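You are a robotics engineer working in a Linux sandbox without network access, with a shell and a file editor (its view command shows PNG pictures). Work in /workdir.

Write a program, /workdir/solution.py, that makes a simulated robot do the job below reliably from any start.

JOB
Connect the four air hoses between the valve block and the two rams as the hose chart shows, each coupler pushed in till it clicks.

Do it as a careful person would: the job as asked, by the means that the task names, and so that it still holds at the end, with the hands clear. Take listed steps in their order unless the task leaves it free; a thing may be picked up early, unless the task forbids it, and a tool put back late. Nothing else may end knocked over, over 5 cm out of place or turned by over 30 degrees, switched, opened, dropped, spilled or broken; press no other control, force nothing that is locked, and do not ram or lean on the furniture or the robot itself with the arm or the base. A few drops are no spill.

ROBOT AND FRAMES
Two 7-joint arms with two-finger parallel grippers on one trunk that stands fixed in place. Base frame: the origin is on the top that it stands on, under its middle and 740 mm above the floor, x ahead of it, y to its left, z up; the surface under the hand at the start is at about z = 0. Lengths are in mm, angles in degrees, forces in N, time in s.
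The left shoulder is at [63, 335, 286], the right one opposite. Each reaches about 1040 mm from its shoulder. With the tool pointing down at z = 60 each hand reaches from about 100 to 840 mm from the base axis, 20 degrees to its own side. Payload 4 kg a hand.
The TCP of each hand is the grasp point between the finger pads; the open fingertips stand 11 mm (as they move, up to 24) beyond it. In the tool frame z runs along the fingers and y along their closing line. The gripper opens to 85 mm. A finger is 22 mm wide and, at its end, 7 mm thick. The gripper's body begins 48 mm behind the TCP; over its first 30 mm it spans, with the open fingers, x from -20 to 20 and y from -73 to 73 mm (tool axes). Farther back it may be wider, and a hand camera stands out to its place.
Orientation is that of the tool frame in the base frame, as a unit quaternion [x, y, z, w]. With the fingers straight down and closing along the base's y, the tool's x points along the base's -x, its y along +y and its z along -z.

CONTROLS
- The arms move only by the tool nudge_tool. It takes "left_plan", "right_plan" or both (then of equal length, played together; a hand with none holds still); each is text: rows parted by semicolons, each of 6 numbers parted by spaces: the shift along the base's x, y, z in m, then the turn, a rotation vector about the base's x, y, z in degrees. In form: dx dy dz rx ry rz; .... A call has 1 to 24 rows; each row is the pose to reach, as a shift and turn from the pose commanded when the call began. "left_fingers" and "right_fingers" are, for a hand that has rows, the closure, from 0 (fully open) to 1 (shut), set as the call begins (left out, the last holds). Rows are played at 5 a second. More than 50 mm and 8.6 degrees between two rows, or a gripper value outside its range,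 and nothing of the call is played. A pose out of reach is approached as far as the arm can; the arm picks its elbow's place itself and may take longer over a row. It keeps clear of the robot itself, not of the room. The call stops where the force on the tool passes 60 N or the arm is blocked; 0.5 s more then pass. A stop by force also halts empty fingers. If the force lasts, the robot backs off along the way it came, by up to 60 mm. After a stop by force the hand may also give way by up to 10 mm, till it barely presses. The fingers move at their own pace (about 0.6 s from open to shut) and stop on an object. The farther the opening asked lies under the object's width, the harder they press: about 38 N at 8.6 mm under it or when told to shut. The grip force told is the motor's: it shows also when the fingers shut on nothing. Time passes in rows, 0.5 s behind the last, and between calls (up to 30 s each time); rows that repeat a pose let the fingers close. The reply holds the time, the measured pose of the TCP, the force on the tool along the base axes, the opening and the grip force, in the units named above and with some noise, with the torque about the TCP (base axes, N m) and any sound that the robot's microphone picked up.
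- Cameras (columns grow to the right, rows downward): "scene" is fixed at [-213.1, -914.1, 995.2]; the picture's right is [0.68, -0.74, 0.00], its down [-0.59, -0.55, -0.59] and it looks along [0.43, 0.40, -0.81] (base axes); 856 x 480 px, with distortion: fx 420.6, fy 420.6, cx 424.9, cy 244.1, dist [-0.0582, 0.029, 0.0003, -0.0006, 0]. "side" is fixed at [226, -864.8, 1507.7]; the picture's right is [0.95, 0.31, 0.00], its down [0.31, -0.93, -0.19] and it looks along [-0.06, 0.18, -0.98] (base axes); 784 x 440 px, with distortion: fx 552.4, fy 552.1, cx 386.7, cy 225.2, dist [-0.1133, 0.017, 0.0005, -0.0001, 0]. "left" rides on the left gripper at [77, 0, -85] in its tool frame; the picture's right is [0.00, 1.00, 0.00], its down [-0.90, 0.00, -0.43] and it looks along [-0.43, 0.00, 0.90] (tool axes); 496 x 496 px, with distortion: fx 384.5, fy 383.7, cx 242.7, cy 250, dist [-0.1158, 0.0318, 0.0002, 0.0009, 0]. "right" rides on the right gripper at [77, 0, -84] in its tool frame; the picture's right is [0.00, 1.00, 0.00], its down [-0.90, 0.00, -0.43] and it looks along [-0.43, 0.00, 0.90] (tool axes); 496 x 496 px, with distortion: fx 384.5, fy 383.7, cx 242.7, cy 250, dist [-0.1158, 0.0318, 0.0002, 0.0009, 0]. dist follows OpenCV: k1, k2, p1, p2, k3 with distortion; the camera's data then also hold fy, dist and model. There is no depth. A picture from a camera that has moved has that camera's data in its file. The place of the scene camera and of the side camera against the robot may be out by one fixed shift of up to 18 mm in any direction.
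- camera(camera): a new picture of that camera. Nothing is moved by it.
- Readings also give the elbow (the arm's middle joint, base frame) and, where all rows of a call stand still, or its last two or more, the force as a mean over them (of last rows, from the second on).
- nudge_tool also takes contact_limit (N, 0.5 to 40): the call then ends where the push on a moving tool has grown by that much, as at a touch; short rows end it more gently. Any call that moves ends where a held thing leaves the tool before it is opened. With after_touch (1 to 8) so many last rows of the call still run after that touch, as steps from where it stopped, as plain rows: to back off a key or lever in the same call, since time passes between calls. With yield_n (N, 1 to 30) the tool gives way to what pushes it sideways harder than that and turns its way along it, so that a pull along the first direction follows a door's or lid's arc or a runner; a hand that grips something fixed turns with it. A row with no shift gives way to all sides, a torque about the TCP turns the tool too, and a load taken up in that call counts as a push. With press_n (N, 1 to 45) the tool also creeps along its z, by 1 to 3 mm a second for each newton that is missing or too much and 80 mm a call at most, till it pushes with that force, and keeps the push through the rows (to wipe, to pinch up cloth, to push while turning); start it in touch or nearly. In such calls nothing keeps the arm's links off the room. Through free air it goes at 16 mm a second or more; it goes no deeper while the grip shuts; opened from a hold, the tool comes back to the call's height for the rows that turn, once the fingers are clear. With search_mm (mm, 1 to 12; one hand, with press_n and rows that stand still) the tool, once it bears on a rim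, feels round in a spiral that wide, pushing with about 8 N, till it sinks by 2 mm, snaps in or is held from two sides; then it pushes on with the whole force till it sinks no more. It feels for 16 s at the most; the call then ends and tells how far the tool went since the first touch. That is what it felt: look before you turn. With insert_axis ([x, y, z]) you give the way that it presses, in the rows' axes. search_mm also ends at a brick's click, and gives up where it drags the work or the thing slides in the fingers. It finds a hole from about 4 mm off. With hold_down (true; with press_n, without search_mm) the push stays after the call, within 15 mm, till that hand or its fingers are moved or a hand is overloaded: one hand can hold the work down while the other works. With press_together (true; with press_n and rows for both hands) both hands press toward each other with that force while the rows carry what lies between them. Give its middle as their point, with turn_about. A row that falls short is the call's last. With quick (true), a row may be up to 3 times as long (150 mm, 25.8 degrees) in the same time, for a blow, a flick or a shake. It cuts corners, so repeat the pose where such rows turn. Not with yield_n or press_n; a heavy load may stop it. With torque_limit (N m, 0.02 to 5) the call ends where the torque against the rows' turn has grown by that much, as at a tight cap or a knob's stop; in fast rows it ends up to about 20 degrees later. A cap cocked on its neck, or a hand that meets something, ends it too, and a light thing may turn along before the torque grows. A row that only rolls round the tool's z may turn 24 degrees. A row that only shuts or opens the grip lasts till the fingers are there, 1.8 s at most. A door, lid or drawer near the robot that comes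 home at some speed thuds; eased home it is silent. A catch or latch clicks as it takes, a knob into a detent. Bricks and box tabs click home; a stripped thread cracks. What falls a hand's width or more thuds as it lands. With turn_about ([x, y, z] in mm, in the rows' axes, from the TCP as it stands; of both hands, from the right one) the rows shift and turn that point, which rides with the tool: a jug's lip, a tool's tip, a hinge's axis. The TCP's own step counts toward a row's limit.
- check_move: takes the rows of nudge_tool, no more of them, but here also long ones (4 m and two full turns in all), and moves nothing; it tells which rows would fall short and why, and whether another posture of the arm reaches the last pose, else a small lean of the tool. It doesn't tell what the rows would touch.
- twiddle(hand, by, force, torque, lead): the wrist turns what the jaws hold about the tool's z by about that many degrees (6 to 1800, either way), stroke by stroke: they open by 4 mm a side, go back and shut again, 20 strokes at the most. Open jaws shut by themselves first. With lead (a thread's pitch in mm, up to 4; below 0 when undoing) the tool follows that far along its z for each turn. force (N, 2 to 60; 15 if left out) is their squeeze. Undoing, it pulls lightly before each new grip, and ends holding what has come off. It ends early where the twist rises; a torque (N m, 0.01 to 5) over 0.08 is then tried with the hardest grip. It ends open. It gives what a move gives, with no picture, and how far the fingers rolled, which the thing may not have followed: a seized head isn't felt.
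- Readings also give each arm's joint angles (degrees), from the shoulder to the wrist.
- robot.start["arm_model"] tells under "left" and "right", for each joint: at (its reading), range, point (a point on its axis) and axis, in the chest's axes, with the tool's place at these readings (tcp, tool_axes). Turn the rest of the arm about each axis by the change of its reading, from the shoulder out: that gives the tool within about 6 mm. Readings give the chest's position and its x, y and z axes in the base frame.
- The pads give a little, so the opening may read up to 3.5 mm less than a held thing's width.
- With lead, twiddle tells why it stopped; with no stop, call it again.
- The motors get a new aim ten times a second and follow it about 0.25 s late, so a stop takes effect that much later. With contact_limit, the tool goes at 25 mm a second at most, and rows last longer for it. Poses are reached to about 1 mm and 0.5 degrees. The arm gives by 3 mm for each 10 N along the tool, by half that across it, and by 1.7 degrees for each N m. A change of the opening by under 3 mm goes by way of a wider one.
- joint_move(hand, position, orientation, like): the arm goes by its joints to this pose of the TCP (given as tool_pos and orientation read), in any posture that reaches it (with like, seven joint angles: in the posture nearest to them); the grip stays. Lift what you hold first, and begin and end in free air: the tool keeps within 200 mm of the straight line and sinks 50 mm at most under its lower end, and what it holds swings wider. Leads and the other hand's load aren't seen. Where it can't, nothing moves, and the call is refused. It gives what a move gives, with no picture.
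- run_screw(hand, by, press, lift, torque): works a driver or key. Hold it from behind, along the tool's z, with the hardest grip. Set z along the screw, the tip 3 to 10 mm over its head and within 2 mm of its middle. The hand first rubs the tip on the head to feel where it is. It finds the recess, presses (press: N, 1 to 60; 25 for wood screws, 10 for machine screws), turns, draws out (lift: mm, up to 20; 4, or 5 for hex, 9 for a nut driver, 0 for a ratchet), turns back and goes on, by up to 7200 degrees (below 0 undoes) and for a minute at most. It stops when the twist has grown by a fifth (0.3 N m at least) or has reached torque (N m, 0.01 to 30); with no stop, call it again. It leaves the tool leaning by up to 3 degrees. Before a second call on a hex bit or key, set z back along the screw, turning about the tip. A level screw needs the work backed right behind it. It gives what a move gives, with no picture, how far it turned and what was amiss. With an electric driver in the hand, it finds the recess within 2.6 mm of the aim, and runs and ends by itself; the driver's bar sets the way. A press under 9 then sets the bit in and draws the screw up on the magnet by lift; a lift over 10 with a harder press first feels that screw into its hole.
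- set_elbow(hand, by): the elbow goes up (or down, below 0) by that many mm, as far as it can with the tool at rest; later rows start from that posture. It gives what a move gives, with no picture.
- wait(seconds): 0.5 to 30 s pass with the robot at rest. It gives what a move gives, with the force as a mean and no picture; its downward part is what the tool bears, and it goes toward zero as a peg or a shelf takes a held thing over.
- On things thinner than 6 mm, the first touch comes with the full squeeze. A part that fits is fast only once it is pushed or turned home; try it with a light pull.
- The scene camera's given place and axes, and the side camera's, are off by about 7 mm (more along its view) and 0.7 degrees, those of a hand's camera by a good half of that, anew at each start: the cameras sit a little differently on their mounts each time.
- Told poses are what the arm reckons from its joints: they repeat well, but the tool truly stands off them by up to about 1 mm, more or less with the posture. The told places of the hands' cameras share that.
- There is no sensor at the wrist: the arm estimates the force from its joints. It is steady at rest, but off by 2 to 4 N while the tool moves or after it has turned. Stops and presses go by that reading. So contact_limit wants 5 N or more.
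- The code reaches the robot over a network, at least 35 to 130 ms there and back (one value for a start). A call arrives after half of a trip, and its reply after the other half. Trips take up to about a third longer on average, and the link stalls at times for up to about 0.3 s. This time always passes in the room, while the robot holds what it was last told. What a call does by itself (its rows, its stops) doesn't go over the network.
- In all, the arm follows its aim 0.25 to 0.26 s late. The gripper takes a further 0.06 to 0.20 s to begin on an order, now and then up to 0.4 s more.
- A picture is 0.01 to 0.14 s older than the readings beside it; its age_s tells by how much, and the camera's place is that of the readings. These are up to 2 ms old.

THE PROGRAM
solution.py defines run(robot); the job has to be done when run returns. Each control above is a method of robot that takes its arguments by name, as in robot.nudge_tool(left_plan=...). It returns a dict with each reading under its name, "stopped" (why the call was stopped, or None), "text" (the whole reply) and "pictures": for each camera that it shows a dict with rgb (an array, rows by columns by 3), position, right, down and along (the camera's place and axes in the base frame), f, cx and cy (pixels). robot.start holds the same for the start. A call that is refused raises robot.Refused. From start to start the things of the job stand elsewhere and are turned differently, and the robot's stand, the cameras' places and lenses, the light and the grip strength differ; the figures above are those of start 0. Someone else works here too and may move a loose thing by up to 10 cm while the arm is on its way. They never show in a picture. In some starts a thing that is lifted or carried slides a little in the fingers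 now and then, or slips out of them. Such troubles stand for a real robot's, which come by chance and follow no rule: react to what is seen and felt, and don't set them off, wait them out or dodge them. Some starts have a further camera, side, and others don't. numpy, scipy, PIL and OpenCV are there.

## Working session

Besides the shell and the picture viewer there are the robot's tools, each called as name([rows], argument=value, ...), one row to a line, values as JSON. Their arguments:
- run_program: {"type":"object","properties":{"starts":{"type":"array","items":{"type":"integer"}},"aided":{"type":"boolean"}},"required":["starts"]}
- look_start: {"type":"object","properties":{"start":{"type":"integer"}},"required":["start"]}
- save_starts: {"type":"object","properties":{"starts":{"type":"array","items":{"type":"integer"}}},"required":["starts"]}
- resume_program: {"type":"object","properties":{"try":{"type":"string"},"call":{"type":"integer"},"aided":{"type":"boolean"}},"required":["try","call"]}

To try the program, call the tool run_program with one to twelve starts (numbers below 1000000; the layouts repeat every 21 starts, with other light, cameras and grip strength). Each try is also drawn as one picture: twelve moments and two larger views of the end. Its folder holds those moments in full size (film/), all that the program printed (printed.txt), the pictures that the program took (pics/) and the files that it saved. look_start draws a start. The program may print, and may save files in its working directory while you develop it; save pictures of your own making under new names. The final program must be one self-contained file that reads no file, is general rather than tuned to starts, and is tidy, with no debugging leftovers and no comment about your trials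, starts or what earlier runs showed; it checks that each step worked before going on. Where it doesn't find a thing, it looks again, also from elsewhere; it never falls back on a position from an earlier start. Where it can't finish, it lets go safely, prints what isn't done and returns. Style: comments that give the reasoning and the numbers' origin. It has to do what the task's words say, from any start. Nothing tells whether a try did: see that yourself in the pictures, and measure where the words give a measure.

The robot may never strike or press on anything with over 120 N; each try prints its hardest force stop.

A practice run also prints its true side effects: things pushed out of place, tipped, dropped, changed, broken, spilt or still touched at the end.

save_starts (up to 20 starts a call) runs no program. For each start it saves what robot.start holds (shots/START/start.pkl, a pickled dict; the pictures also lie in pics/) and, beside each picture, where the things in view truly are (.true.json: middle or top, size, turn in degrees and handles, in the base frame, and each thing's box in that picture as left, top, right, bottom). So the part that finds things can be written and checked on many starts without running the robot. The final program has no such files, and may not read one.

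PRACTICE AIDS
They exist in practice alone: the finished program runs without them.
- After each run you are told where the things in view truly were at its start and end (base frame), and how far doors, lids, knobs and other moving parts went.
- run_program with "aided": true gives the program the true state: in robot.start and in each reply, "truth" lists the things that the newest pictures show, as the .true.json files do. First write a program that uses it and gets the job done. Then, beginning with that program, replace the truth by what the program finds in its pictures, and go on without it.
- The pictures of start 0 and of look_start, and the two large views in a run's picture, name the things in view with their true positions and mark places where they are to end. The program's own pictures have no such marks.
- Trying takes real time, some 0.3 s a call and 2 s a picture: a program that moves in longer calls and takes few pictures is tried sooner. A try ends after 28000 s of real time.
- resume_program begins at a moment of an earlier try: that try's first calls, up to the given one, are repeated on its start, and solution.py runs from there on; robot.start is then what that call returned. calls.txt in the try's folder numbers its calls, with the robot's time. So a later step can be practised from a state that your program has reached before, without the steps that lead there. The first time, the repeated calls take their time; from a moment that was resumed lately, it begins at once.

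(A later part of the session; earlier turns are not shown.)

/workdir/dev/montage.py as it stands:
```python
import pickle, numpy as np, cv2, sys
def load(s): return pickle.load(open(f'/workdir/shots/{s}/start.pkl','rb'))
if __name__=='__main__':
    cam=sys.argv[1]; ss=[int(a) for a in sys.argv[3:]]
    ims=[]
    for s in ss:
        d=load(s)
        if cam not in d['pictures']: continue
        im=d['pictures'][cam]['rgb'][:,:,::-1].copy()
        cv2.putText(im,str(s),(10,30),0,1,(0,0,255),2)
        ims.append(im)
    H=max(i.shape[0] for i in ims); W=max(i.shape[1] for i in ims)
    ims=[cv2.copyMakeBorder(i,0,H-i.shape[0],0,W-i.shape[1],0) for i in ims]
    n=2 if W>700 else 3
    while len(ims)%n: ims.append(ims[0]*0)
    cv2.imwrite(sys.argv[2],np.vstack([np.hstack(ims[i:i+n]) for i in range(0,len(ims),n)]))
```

View /workdir/view/m1.png

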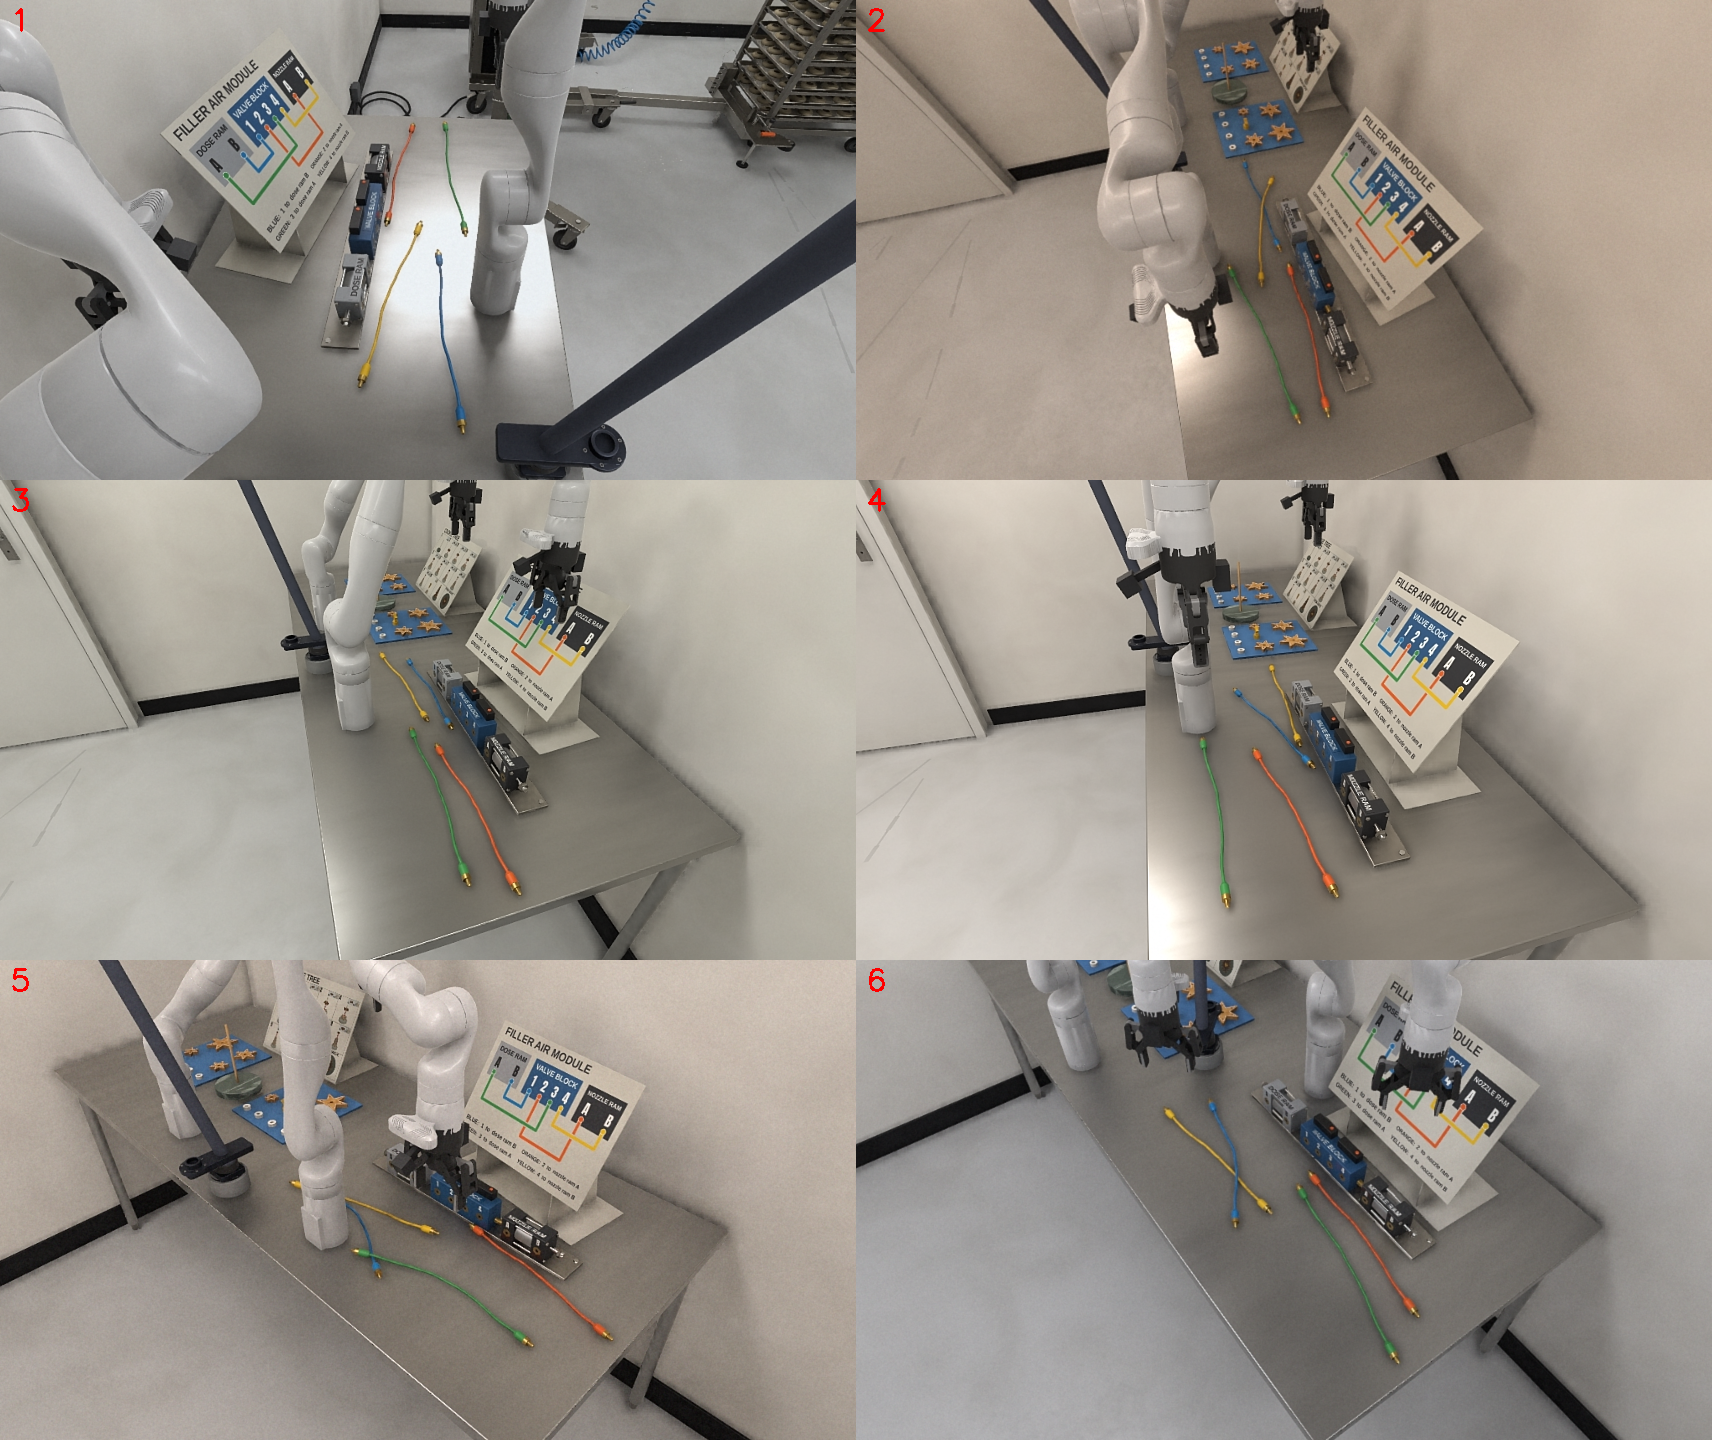

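View /workdir/view/m2.png

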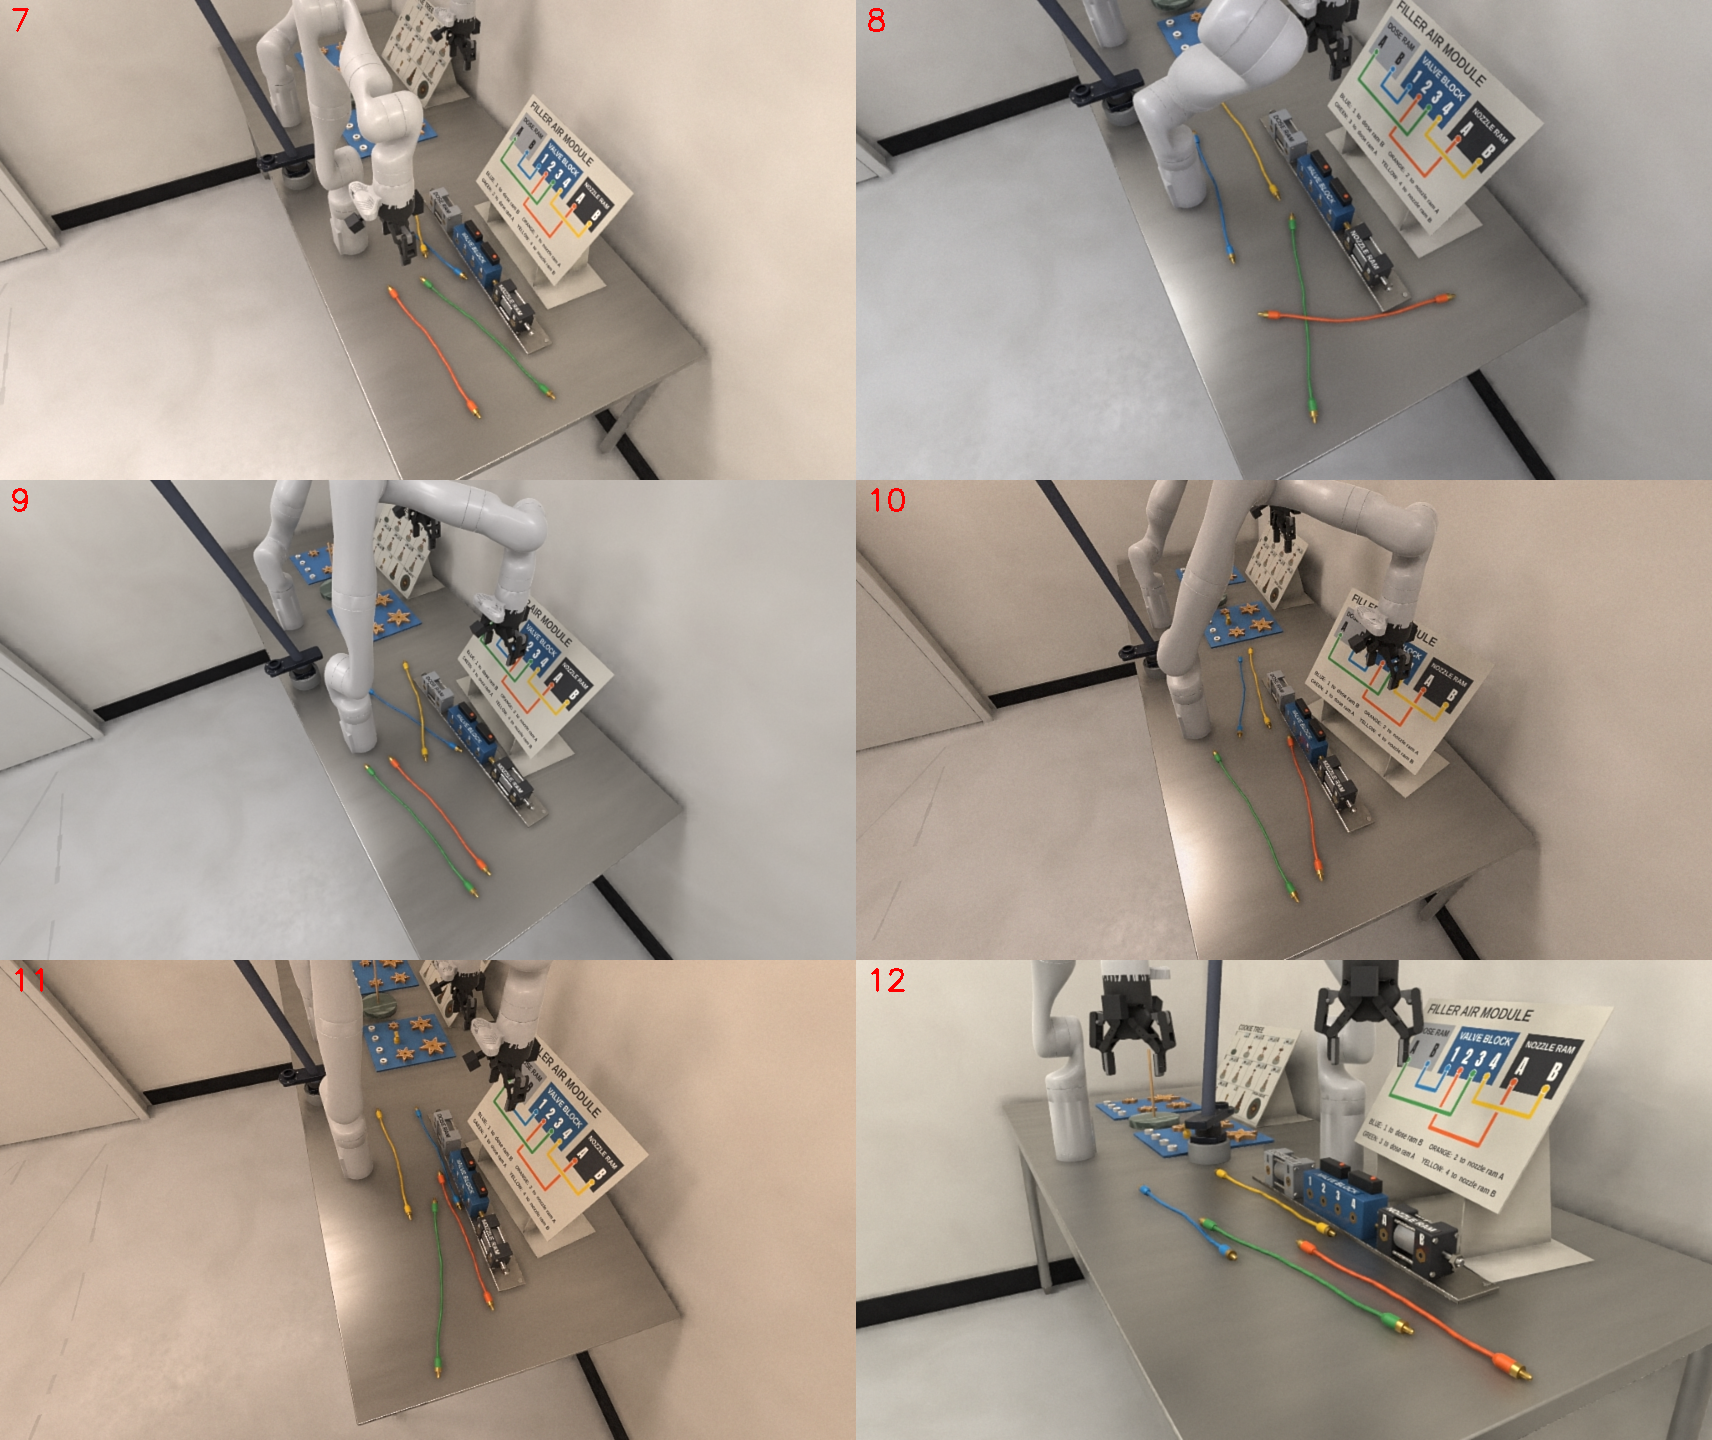

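```bash
cd /workdir; cat > dev/truth.py <<'E'
import json,glob
def truth(s):
    out={}
    for f in sorted(glob.glob(f'/workdir/shots/{s}/pics/*.true.json')):
        for t in json.load(open(f))['things']:
            out[(t['name'],tuple(t.get('centre',t.get('top',[]))))]=t
    return list(out.values())
E
python3 - <<'E'
import sys; sys.path.insert(0,'/workdir/dev')
from truth import *
names=set()
for s in range(26):
    T=truth(s)
    names|={t['name'] for t in T}
    ch=[t for t in T if t['name']=='hose chart']
    print(s,'chart',[(c['centre'],c['yaw']) for c in ch])
    print('    ',' '.join(f"{t['name'][0]}({t['centre'][0]:.0f},{t['centre'][1]:.0f},{t['centre'][2]:.0f})" for t in sorted(T,key=lambda t:t['name']) if 'coupler' in t['name']))
print(names)
E
```

```text
0 chart [([499.0, -531.0, 183.0], -93.0)]
     b(229,-57,8) b(179,-415,8) g(35,-504,8) g(130,-920,8) o(299,-575,8) o(272,-961,8) y(200,-201,8) y(233,-587,8)
1 chart []
     b(122,-63,8) b(176,-426,8) g(118,-516,8) g(177,-939,8) o(304,-539,8) o(276,-925,8) y(302,-135,8) y(227,-514,8)
2 chart []
     b(266,9,8) b(282,-358,8) g(126,-401,8) g(189,-823,8) o(292,-444,8) o(263,-830,8) y(335,-94,9) y(203,-455,8)
3 chart [([541.0, -390.0, 183.0], -86.0)]
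     b(283,-62,8) b(291,-429,8) g(186,-433,8) g(161,-859,8) o(230,-516,8) o(237,-903,8) y(206,7,8) y(239,-378,8)
4 chart []
     b(182,-208,8) b(292,-558,8) g(61,-426,8) g(52,-852,8) o(180,-496,8) o(232,-880,8) y(316,-87,8) y(291,-474,8)
5 chart []
     b(169,-162,8) b(56,-505,9) g(67,-434,9) g(130,-847,8) o(310,-567,8) o(252,-949,8) y(119,-124,8) y(231,-495,8)
6 chart [([257.0, 567.0, 183.0], 43.0)]
     b(181,61,8) b(519,194,8) g(418,327,8) g(776,559,8) o(373,350,8) o(675,592,8) y(226,-42,8) y(476,254,8)
7 chart []
     b(166,-224,8) b(288,-570,8) g(190,-554,8) g(307,-964,8) o(95,-544,8) o(133,-929,8) y(316,-77,8) y(232,-455,8)
8 chart [([552.0, -523.0, 183.0], -89.0)]
     b(140,-177,8) b(86,-539,8) g(249,-523,8) g(90,-920,8) o(100,-707,8) o(458,-843,8) y(250,-432,8)
9 chart [([520.0, -485.0, 183.0], -96.0)]
     b(166,-157,8) b(291,-502,8) g(33,-438,8) g(100,-859,8) o(105,-450,8) o(155,-834,8) y(332,-116,8) y(198,-478,8)
10 chart [([543.0, -553.0, 183.0], -76.0)]
     b(289,-51,8) b(177,-401,8) g(88,-464,8) g(141,-888,8) o(303,-489,8) o(215,-866,8) y(339,-20,8) y(267,-400,8)
11 chart [([518.0, -533.0, 183.0], -82.0)]
     b(292,-170,8) b(305,-537,8) g(241,-525,8) g(122,-936,8) o(286,-439,8) o(289,-826,8) y(168,-142,8) y(164,-528,8)
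12 chart [([264.0, 576.0, 183.0], 37.0)]
     b(262,-31,8) b(502,247,8) g(398,166,8) g(638,519,8) o(445,352,8) o(695,648,8) y(122,77,8) y(374,370,8)
13 chart [([269.0, 587.0, 183.0], 42.0)]
     b(228,57,8) b(397,381,8) g(424,250,8) g(722,556,8) o(328,328,8) o(590,613,8) y(149,-53,8) y(362,270,8)
14 chart [([506.0, -602.0, 183.0], -94.0)]
     b(240,-62,8) b(119,-404,8) g(1,-447,8) g(19,-873,8) o(261,-566,8) o(238,-953,8) y(123,-106,8) y(243,-474,8)
15 chart [([251.0, 562.0, 183.0], 46.0)]
     b(64,-52,8) b(358,168,8) g(441,124,8) g(642,501,8) o(685,238,8) o(661,600,8) y(119,17,8) y(357,322,8)
16 chart [([543.0, -624.0, 183.0], -94.0)]
     b(194,-244,8) b(293,-597,8) g(132,-486,8) g(211,-903,8) o(210,-495,8) o(98,-866,8) y(148,-198,8) y(236,-574,8)
17 chart [([527.0, -430.0, 183.0], -89.0)]
     b(118,-195,8) b(108,-562,8) g(178,-456,8) g(199,-882,8) o(287,-454,8) o(275,-841,8) y(288,-44,8) y(235,-427,8)
18 chart []
     b(143,-197,8) b(277,-540,8) g(146,-517,8) g(199,-941,8) o(136,-441,8) o(251,-811,8) y(277,-119,8) y(215,-496,8)
19 chart [([523.0, -452.0, 183.0], -84.0)]
     b(279,-136,8) b(286,-503,8) g(94,-493,8) g(216,-902,8) o(264,-567,8) o(303,-952,8) y(221,-45,8) y(272,-428,8)
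20 chart [([541.0, -500.0, 183.0], -89.0)]
     b(193,-28,8) b(302,-379,8) g(73,-416,8) g(55,-843,8) o(241,-570,8) o(127,-940,8) y(119,-108,8) y(199,-487,8)
21 chart [([499.0, -531.0, 183.0], -93.0)]
     b(229,-57,8) b(179,-415,8) g(35,-504,8) g(130,-920,8) o(299,-575,8) o(272,-961,8) y(200,-201,8) y(233,-587,8)
22 chart []
     b(122,-63,8) b(176,-426,8) g(118,-516,8) g(178,-939,8) o(304,-539,8) o(276,-925,8) y(302,-135,8) y(227,-514,8)
23 chart []
     b(266,9,8) b(282,-358,8) g(126,-401,8) g(189,-823,8) o(292,-444,8) o(263,-830,8) y(335,-94,9) y(203,-455,8)
24 chart [([541.0, -390.0, 183.0], -86.0)]
     b(283,-62,8) b(291,-429,8) g(186,-433,8) g(161,-859,8) o(230,-516,8) o(237,-903,8) y(206,7,8) y(239,-378,8)
25 chart [([531.0, -533.0, 183.0], -89.0)]
     b(182,-208,8) b(292,-558,8) g(61,-426,8) g(52,-852,8) o(180,-496,8) o(231,-880,8) y(316,-87,8) y(291,-474,8)
{'blue coupler', 'green air hose', 'orange air hose', 'green coupler', 'star cookie', 'yellow air hose', 'pastry board', 'yellow coupler', 'sugar topper', 'orange coupler', 'blue air hose', 'fondant ring', 'hose chart'}
```

```bash
cd /workdir; python3 dev/montage.py scene view/m1.png 13 14 15 16 17 18 19 20; python3 dev/montage.py side view/m2.png 6 12 13 15 8 11
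```

```text
(no output)
```

View /workdir/view/m1.png

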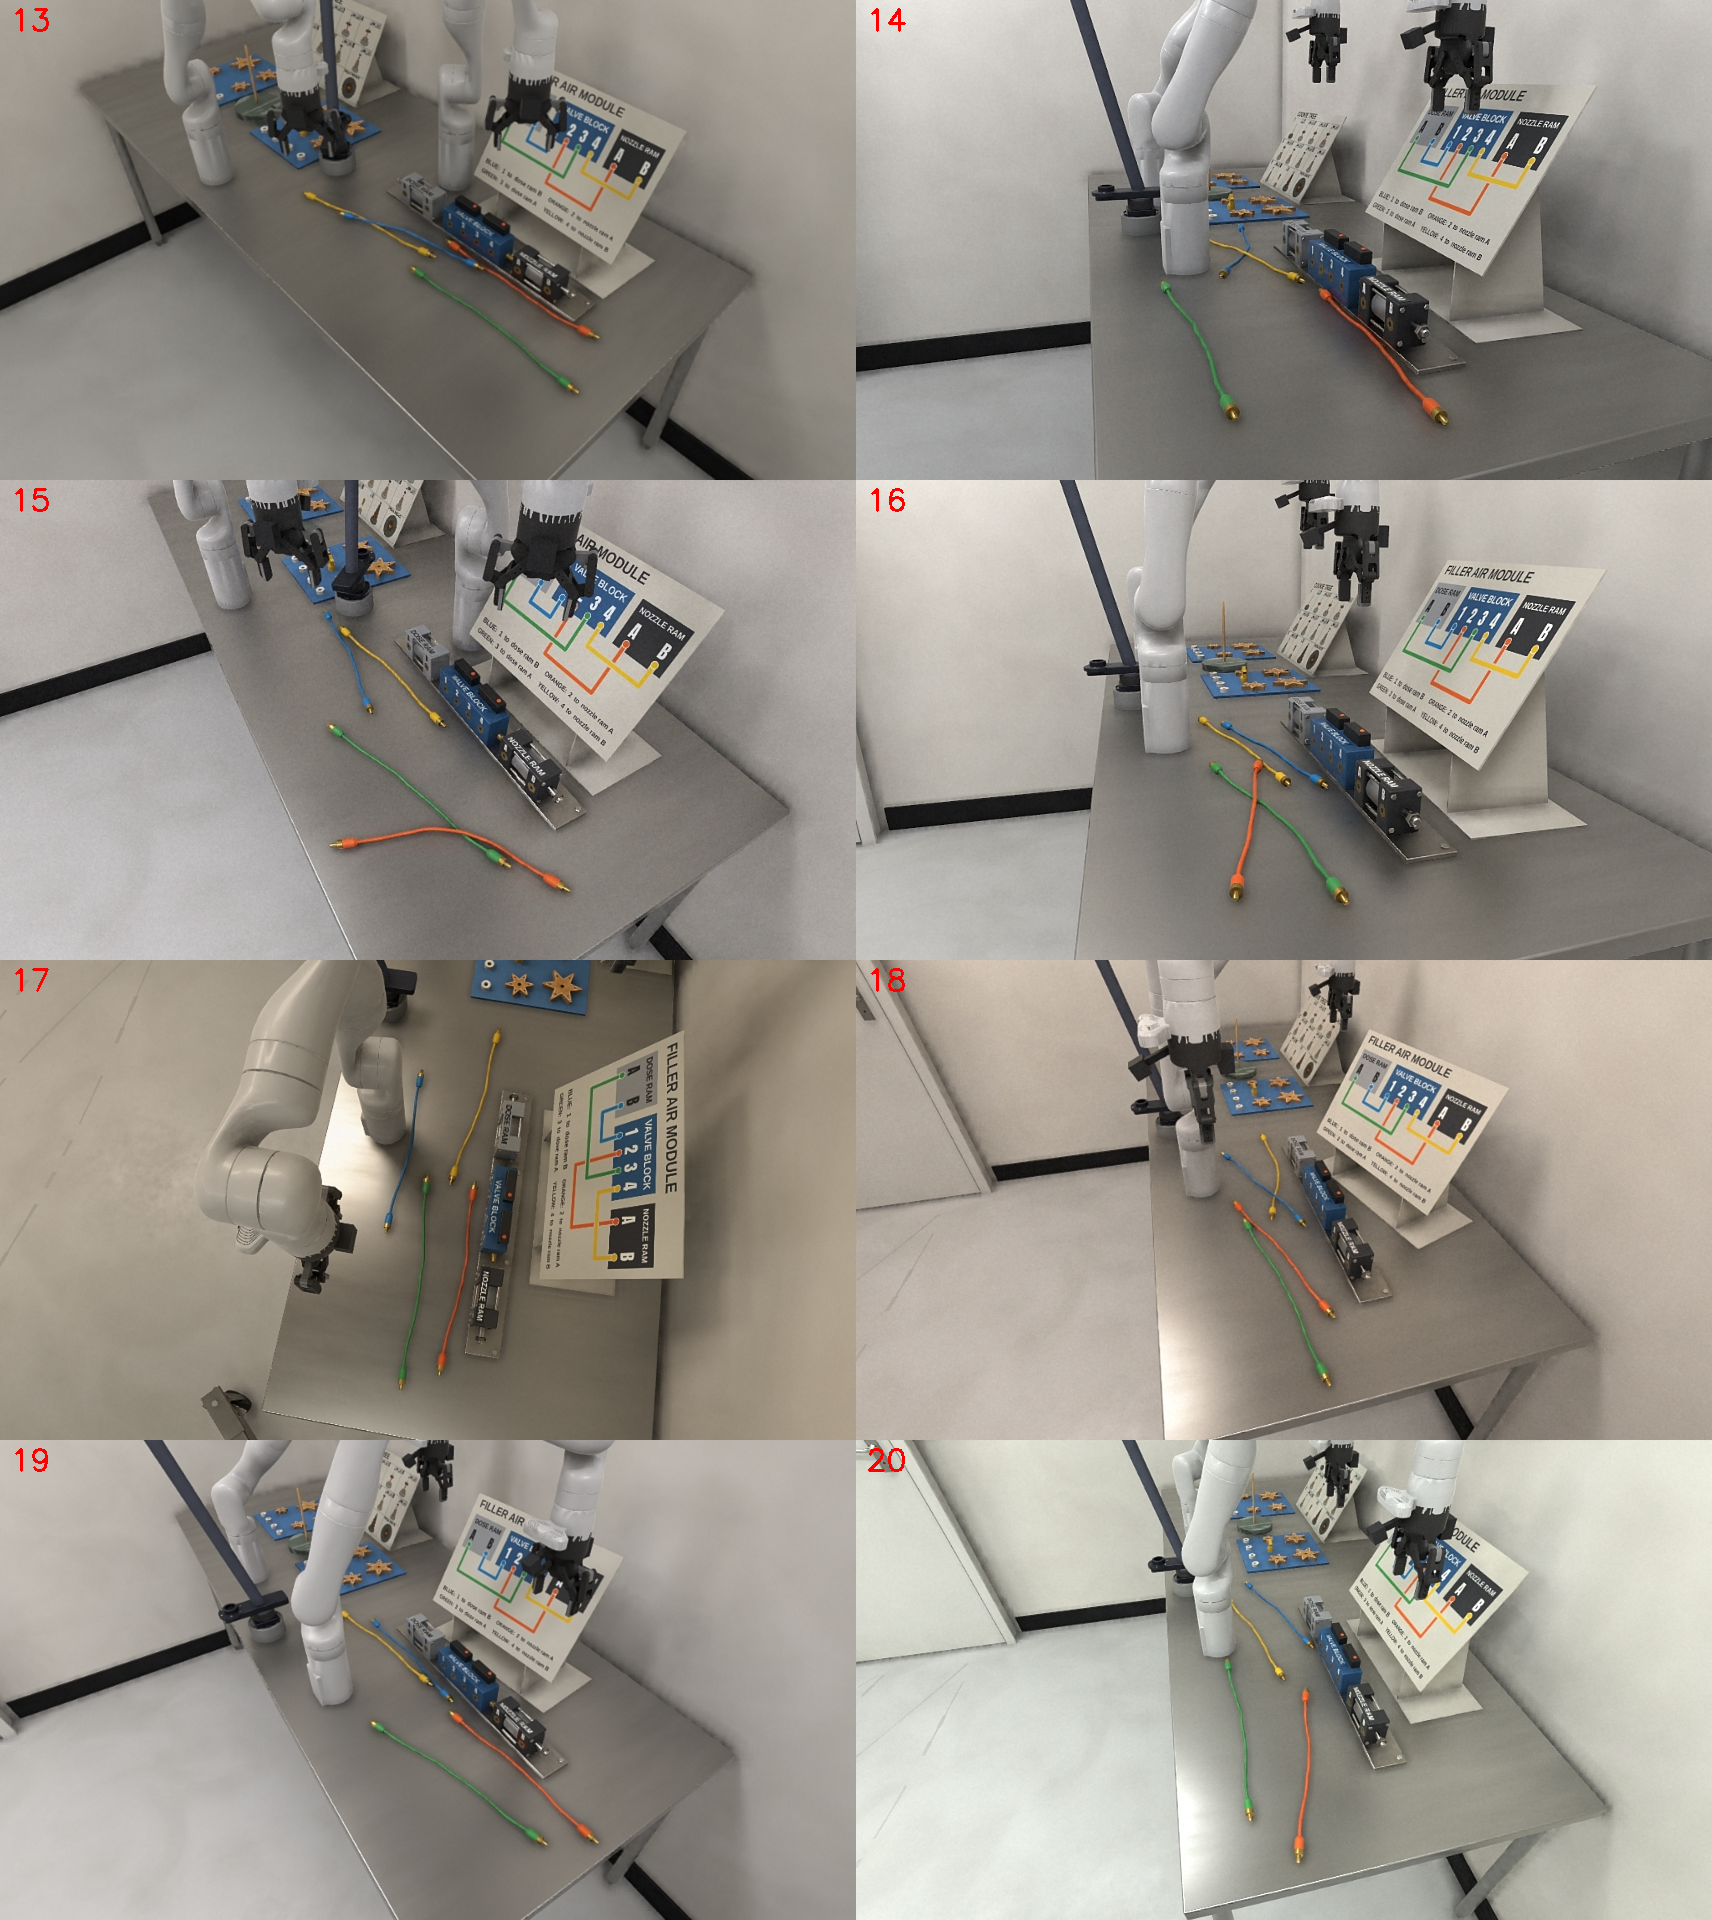

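View /workdir/view/m2.png

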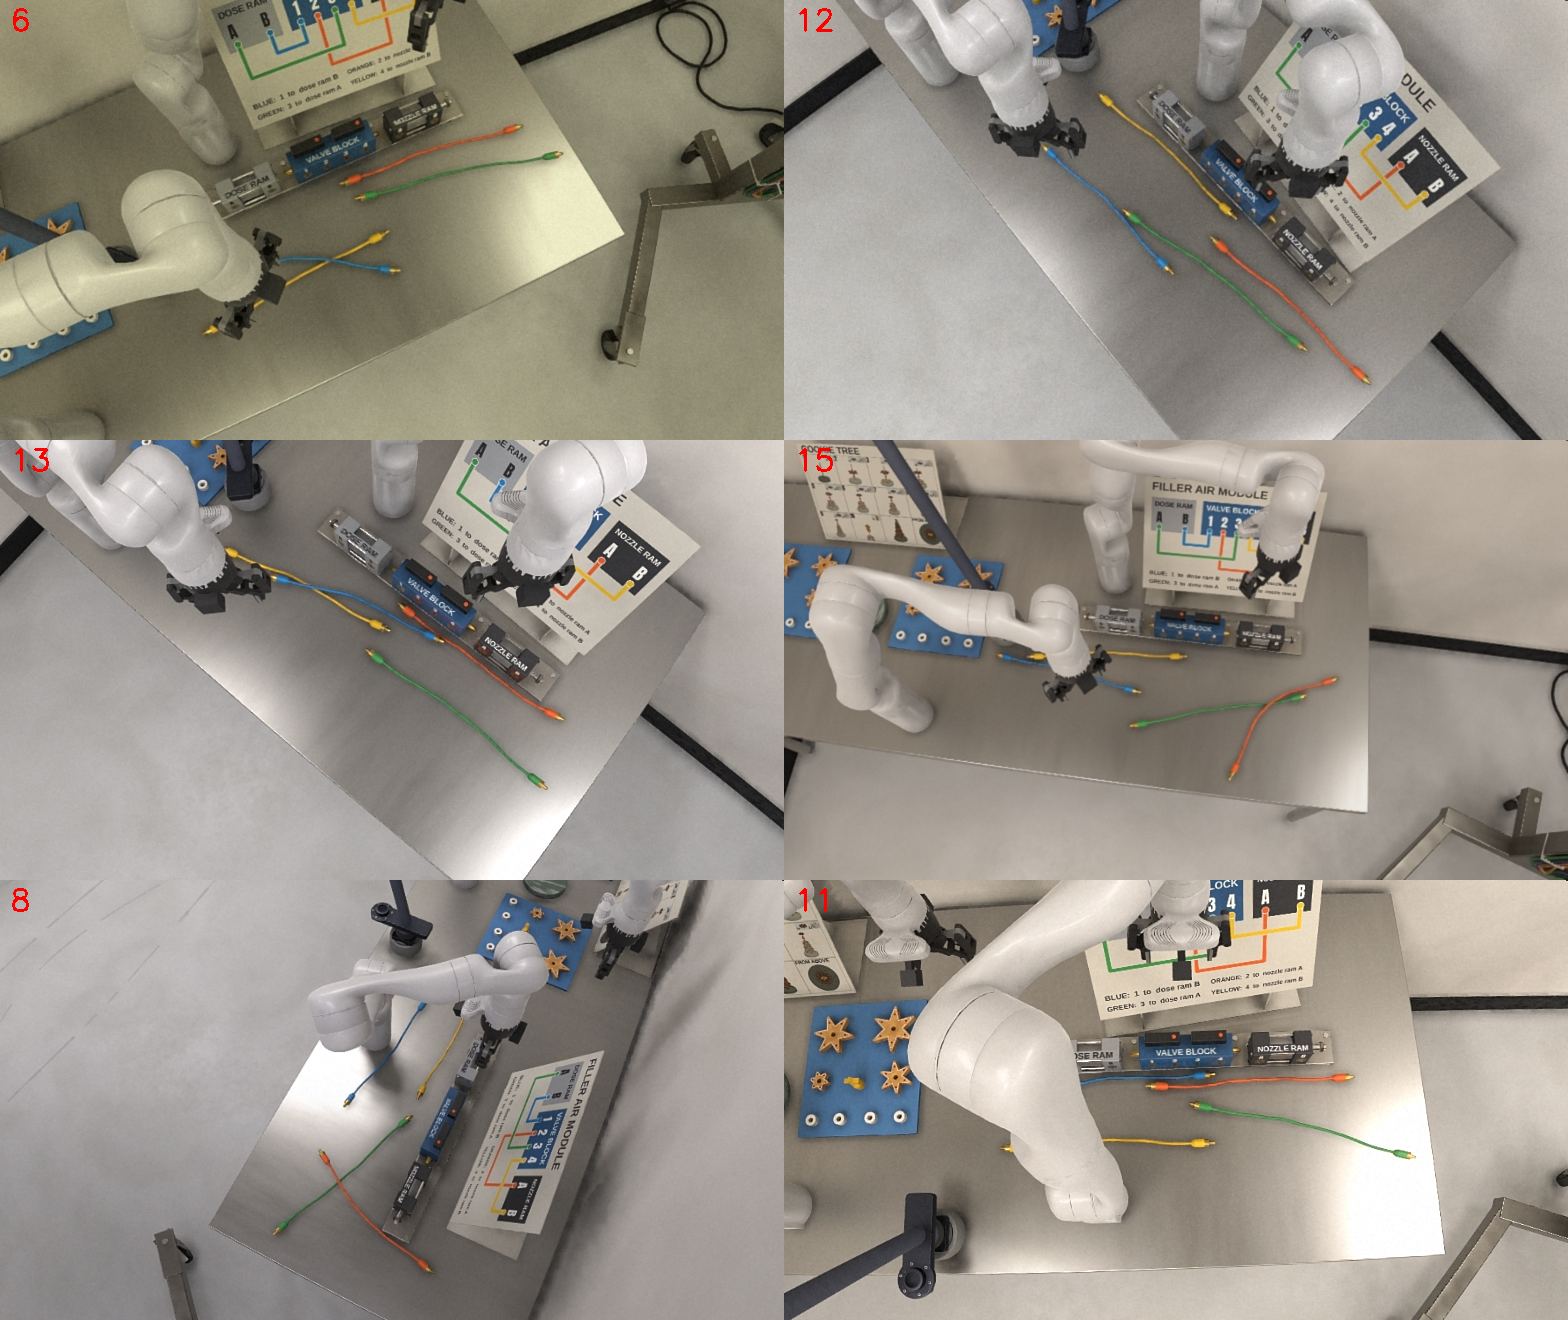

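```bash
cd /workdir; cat > dev/lib0.py <<'E'
import numpy as np, time, pickle
from scipy.spatial.transform import Rotation as Rot
def Rdown(yaw,tilt=0.0,roll=0.0):
    """tool whose forward (-x) points along yaw; tilt>0: fingers point forward"""
    R0=np.array([[-1,0,0],[0,1,0],[0,0,-1.]])
    return Rot.from_euler('z',yaw,degrees=True).as_matrix()@Rot.from_euler('x',roll,degrees=True).as_matrix()@Rot.from_euler('y',-tilt,degrees=True).as_matrix()@R0
class Arm:
    def __init__(s,robot,hand):
        s.r=robot; s.h=hand; s.last=robot.start; s.sync()
    def meas(s):
        return np.array(s.last[s.h+'_tool_pos'],float),Rot.from_quat(s.last[s.h+'_orientation']).as_matrix()
    def sync(s): s.p,s.R=s.meas()
    def rows(s,p,R,step=45,astep=8,hold=0):
        d=np.array(p,float)-s.p; rv=Rot.from_matrix(R@s.R.T).as_rotvec(degrees=True)
        n=int(max(1,np.ceil(np.linalg.norm(d)/step),np.ceil(np.linalg.norm(rv)/astep)))
        return [np.r_[d*k/n/1000,rv*k/n] for k in list(range(1,n+1))+[n]*hold]
    def move(s,p=None,R=None,fingers=None,step=45,astep=8,hold=0,verbose=True,**kw):
        p=s.p if p is None else np.array(p,float); R=s.R if R is None else R
        while True:
            rows=s.rows(p,R,step,astep,hold); part=rows[:24]
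            a={s.h+'_plan':'; '.join(' '.join(f'{v:.5f}' for v in r) for r in part)}
            if fingers is not None: a[s.h+'_fingers']=fingers
            t=time.time()
            s.last=s.r.nudge_tool(**a,**kw)
            s.p=s.p+part[-1][:3]*1000; s.R=Rot.from_rotvec(part[-1][3:],degrees=True).as_matrix()@s.R
            if verbose:
                m,Rm=s.meas(); L=s.last
                print(f"t={L['time']} real={time.time()-t:.1f} rows={len(part)} pos={m} err={np.round(m-s.p,1)} aerr={np.round(Rot.from_matrix(Rm@s.R.T).as_rotvec(degrees=True),2)} F={L[s.h+'_contact_force']} M={L[s.h+'_moment']} w={L[s.h+'_width']} g={L[s.h+'_grasp_force']} q={L[s.h+'_joint angles']} stopped={L['stopped']} pics={list(L.get('pictures',{}))}")
            if s.last['stopped']: s.sync(); return s.last
            if len(rows)<=24: return s.last
E
cat > solution.py <<'E'
import sys; sys.path.insert(0,'/workdir/dev')
from lib0 import *
def run(robot):
    import os; print(os.getcwd())
    a=Arm(robot,'right')
    shots=[]
    def shot():
        t=time.time(); r=robot.camera(camera='right'); p=r['pictures']['right']; print('cam',time.time()-t,list(r.keys())[:30])
        shots.append((dict(p),a.meas()))
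    a.move([280,-580,330]); print(a.last['text'])
    for p,yaw,tilt in [((290,-560,250),0,0),((270,-540,150),0,15),((270,-600,110),0,25),((270,-700,110),0,25),((260,-700,60),0,40),((280,-620,130),25,20),((330,-420,130),-20,0),((300,-350,130),0,0),((280,-560,100),0,0)]:
        a.move(p,Rdown(yaw,tilt),hold=1); shot()
    print(a.last['text'])
    print(robot.check_move(right_plan='-0.2 0.13 -0.09 0 0 0')['text'])
    pickle.dump(shots,open('shots.pkl','wb'))
E
```

```text
(no output)
```

run_program(starts=[0], aided=true)

```text
start 0: the program ran to its end; ended at 16 s after 20 calls; force stops 0; side effects: none; picture: runs/003_start0/film.png
truly, at the start (base frame, mm): blue air hose middle [224.0, -239.0, 7.0]; blue coupler middle [229.0, -57.0, 8.0], turned 2.0 degrees; blue coupler middle [179.0, -415.0, 8.0], turned 176.0 degrees; orange air hose middle [292.0, -769.0, 4.0]; orange coupler middle [299.0, -575.0, 8.0], turned -3.0 degrees; orange coupler middle [272.0, -961.0, 8.0], turned 175.0 degrees; green air hose middle [89.0, -711.0, 4.0]; green coupler middle [35.0, -504.0, 8.0], turned 14.0 degrees; green coupler middle [130.0, -920.0, 8.0], turned -168.0 degrees; yellow air hose middle [222.0, -393.0, 4.0]; yellow coupler middle [200.0, -201.0, 8.0], turned 4.0 degrees; yellow coupler middle [233.0, -587.0, 8.0], turned -177.0 degrees; hose chart middle [499.0, -531.0, 183.0], turned -93.0 degrees; star cookie middle [435.0, 75.0, 14.0], turned -60.0 degrees; star cookie middle [325.0, 60.0, 14.0], turned 9.0 degrees; star cookie middle [430.0, 215.0, 14.0], turned -37.0 degrees
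truly, at the end (base frame, mm): blue air hose middle [224.0, -239.0, 7.0]; blue coupler middle [229.0, -57.0, 8.0], turned 2.0 degrees; blue coupler middle [179.0, -415.0, 8.0], turned 176.0 degrees; orange air hose middle [292.0, -769.0, 4.0]; orange coupler middle [299.0, -575.0, 8.0], turned -3.0 degrees; orange coupler middle [272.0, -961.0, 8.0], turned 175.0 degrees; green air hose middle [89.0, -711.0, 4.0]; green coupler middle [35.0, -504.0, 8.0], turned 14.0 degrees; green coupler middle [130.0, -920.0, 8.0], turned -168.0 degrees; yellow air hose middle [222.0, -393.0, 4.0]; yellow coupler middle [200.0, -201.0, 8.0], turned 4.0 degrees; yellow coupler middle [233.0, -587.0, 8.0], turned -177.0 degrees; hose chart middle [499.0, -531.0, 183.0], turned -93.0 degrees; star cookie middle [435.0, 75.0, 14.0], turned -60.0 degrees; star cookie middle [325.0, 60.0, 14.0], turned 9.0 degrees; star cookie middle [430.0, 215.0, 14.0], turned -37.0 degrees
stopped=None pics=[]
cam 1.0334892272949219 ['stopped', 'text', 'taken', 'truth', 'pictures']
t=8.5 real=1.6 rows=3 pos=[ 260.2 -700.6   60.6] err=[ 0.2 -0.6  0.6] aerr=[0.11 0.23 0.04] F=[0.6, 0.2, -0.4] M=[0.31, 0.01, 0.16] w=85.1 g=0.0 q=[-106.9, 45.1, -24.1, 120.9, -56.7, 27.9, -37.2] stopped=None pics=[]
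cam 1.1186408996582031 ['stopped', 'text', 'taken', 'truth', 'pictures']
t=10.1 real=1.9 rows=5 pos=[ 280.8 -619.8  130.3] err=[0.8 0.2 0.3] aerr=[-0.28  0.01 -0.19] F=[0.8, -2.8, -2.0] M=[0.44, -0.11, 0.31] w=85.1 g=0.1 q=[-75.8, 23.7, -7.9, 119.5, -26.1, 41.0, -66.1] stopped=None pics=[]
cam 1.297682762145996 ['stopped', 'text', 'taken', 'truth', 'pictures']
t=12.7 real=2.1 rows=8 pos=[ 330.5 -420.1  130. ] err=[ 0.5 -0.1  0. ] aerr=[ 0.    0.   -0.04] F=[-0.5, -2.0, 0.9] M=[0.19, -0.12, -0.15] w=85.1 g=0.0 q=[17.7, 16.6, 44.6, 131.4, -18.9, 38.2, -159.3] stopped=None pics=[]
cam 1.6646175384521484 ['stopped', 'text', 'taken', 'truth', 'pictures']
t=14.1 real=1.1 rows=4 pos=[ 300.  -349.2  130.4] err=[0.  0.8 0.4] aerr=[-0.    0.   -0.11] F=[1.3, -2.4, -1.9] M=[0.33, 0.22, -0.05] w=85.1 g=0.1 q=[30.1, 10.1, 40.2, 138.2, -11.5, 34.6, -160.9] stopped=None pics=[]
cam 1.0319137573242188 ['stopped', 'text', 'taken', 'truth', 'pictures']
t=16.0 real=1.5 rows=6 pos=[ 280.1 -560.3   99.5] err=[ 0.1 -0.3 -0.5] aerr=[ 0.11  0.11 -0.23] F=[0.1, -0.8, -0.1] M=[0.25, 0.14, -0.01] w=85.1 g=0.1 q=[-17.7, 24.3, 37.7, 127.9, -25.9, 35.3, -105.7] stopped=None pics=[]
cam 1.0560736656188965 ['stopped', 'text', 'taken', 'truth', 'pictures']
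time: 16.0
left_tool_pos: [543.5, -13.6, 313.9]
left_orientation: [0.001, 1.0, -0.001, 0.001]
left_contact_force: [0.2, -0.1, -0.2]
left_moment: [0.09, -0.02, 0.0]
left_width: 85.1
left_grasp_force: 0.0
left_joint angles: [31.1, 42.1, -11.5, 44.1, 7.7, 94.2, 141.0]
left_elbow: [304.1, 189.0, 599.0]
right_tool_pos: [280.1, -560.3, 99.5]
right_orientation: [0.002, 1.0, 0.001, -0.001]
right_contact_force: [0.1, -0.8, -0.1]
right_moment: [0.25, 0.14, -0.01]
right_width: 85.1
right_grasp_force: 0.1
right_joint angles: [-17.7, 24.3, 37.7, 127.9, -25.9, 35.3, -105.7]
right_elbow: [226.9, -389.8, 668.1]
right joints allow a turn about the tool's z of: [120.0, -360.0]
chest position: [0.2, -0.1, 285.7]
chest axes: [[1.0, -0.0001, 0.0], [0.0001, 1.0, 0.0], [0.0, 0.0, 1.0]]
right hand would fall short: row 1 (row 1: joint 4 at its end (1 is at the shoulder); short by 156.0 mm and 0.0 degrees; no clear posture reaches the last pose from here)
```

```bash
cd /workdir; ls runs/003_start0 runs/003_start0/pics; head -c 2500 runs/003_start0/printed.txt; cat runs/003_start0/calls.txt | cut -c1-150 | head -5
cat > dev/grid.py <<'E'
import cv2,sys,numpy as np
def grid(ims,out,n=3,scale=1,labels=None):
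    ims=[cv2.imread(i) if isinstance(i,str) else i for i in ims]
    ims=[cv2.resize(i,None,fx=scale,fy=scale,interpolation=cv2.INTER_CUBIC if scale>1 else cv2.INTER_AREA) for i in ims]
    if labels:
        for i,l in zip(ims,labels): cv2.putText(i,str(l),(5,18),0,0.55,(0,0,255),2)
    H=max(i.shape[0] for i in ims); W=max(i.shape[1] for i in ims)
    ims=[cv2.copyMakeBorder(i,0,H-i.shape[0],0,W-i.shape[1],0) for i in ims]
    n=min(n,len(ims))
    while len(ims)%n: ims.append(ims[0]*0)
    cv2.imwrite(out,np.vstack([np.hstack(ims[i:i+n]) for i in range(0,len(ims),n)]))
if __name__=='__main__':
    fs=sys.argv[4:]
    grid(fs,sys.argv[1],int(sys.argv[2]),float(sys.argv[3]),[f.split('/')[-1][:-4] for f in fs])
E
python3 dev/grid.py view/a.png 3 1 $(ls runs/003_start0/pics/*right.png | tail -9)
```

```text
runs/003_start0:
calls.txt
film
film.png
pics
printed.txt
shots.pkl
solution.py

runs/003_start0/pics:
000_left.json
000_left.png
000_right.json
000_right.png
000_scene.json
000_scene.png
000_side.json
000_side.png
003_right.json
003_right.png
005_right.json
005_right.png
008_right.json
008_right.png
010_right.json
010_right.png
012_right.json
012_right.png
014_right.json
014_right.png
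017_right.json
017_right.png
019_right.json
019_right.png
021_right.json
021_right.png
/workdir/runs/003_start0
t=1.4 real=1.5 rows=3 pos=[ 279.5 -579.7  329.6] err=[-0.5  0.3 -0.4] aerr=[ 0.   -0.11  0.  ] F=[0.1, -0.9, -0.4] M=[0.11, -0.08, 0.0] w=85.1 g=0.1 q=[-25.2, 3.0, 25.4, 99.5, -1.5, 77.7, -129.1] stopped=None pics=[]
time: 1.4
left_tool_pos: [543.4, -13.8, 313.9]
left_orientation: [0.001, 1.0, 0.0, 0.001]
left_contact_force: [0.3, 1.1, -1.5]
left_moment: [-0.16, 0.1, -0.11]
left_width: 85.1
left_grasp_force: 0.2
left_joint angles: [31.1, 42.2, -11.4, 44.0, 7.7, 94.3, 141.0]
left_elbow: [304.1, 189.0, 599.0]
right_tool_pos: [279.5, -579.7, 329.6]
right_orientation: [0.0, 1.0, 0.0, 0.002]
right_contact_force: [0.1, -0.9, -0.4]
right_moment: [0.11, -0.08, 0.0]
right_width: 85.1
right_grasp_force: 0.1
right_joint angles: [-25.2, 3.0, 25.4, 99.5, -1.5, 77.7, -129.1]
right_elbow: [80.0, -346.0, 706.1]
right joints allow a turn about the tool's z of: [40.0, -300.0]
chest position: [0.2, -0.1, 285.7]
chest axes: [[1.0, -0.0001, 0.0], [0.0001, 1.0, 0.0], [0.0, 0.0, 1.0]]
t=2.5 real=1.7 rows=3 pos=[ 290.4 -560.1  250.1] err=[ 0.4 -0.1  0.1] aerr=[-0.   -0.    0.11] F=[1.1, -2.0, 1.0] M=[0.2, 0.17, -0.01] w=85.1 g=0.0 q=[-23.6, 6.2, 24.0, 111.7, -2.9, 62.7, -131.2] stopped=None pics=[]
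cam 1.2181835174560547 ['stopped', 'text', 'taken', 'truth', 'pictures']
t=4.1 real=1.3 rows=4 pos=[ 270.3 -539.7  150. ] err=[0.3 0.3 0. ] aerr=[-0.13  0.07  0.1 ] F=[2.1, -1.7, 0.7] M=[0.26, 0.3, 0.11] w=85.1 g=0.1 q=[-44.3, 8.1, 15.6, 135.8, -29.1, 32.0, -96.1] stopped=None pics=[]
cam 1.156524896621704 ['stopped', 'text', 'taken', 'truth', 'pictures']
t=5.7 real=1.2 rows=3 pos=[ 270.5 -600.6  109.6] err=[ 0.5 -0.6 -0.4] aerr=[0.31 0.04 0.19] F=[2.0, -0.9, -1.5] M=[0.18, 0.18, 0.18] w=85.1 g=0.1 q=[-77.1, 21.7, -4.2, 134.2, -54.7, 27.7, -56.8] stopped=None pics=[]
cam 1.4325029850006104 ['stopped', 'text', 'taken', 'truth', 'pictures']
t=7.1 real=1.1 rows=4 pos=[ 270.3 -700.1  110. ] err=[ 0.3 -0.1  0. ] aerr=[0.   0.07 0.  ] F=[0.8, 0.6, 0.3] M=[-0.11, 0.1, 0.12] w=85.1 g=0.1 q=[-75.9, 29.2, 2.9, 117.4, -45.7, 37.4, -63.7] stopped=None pics=[]
cam 1.0334892272949219 ['stopped', 'text', 'taken', 'truth', 'pictures']
t=8.5 real=1.6 rows=3 pos=[ 260.2 -700.6   60.6] err=[ 0.2 -0.6  0.6] aerr=[0.11 0.23 0.04] F=[0.6, 0.2, -0.4] M=[0.31, 0.01, 0.16] w=85.1 g=0.0 q=[-106.9, 45.1, -24.1, 120.9, -56.7, 27.9, -37.2] stopped=None pics=[]
cam 1.1186408996582031 ['stopped', 'text', 'taken', 'truth', 'pictures']
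t=10.1 real=1.9 rows=5 pos=[ 280.8 -619.8  130.3] err=[0.81 1.4 s nudge_tool
2 2.5 s nudge_tool
3 2.6 s camera
4 4.1 s nudge_tool
5 4.2 s camera
```

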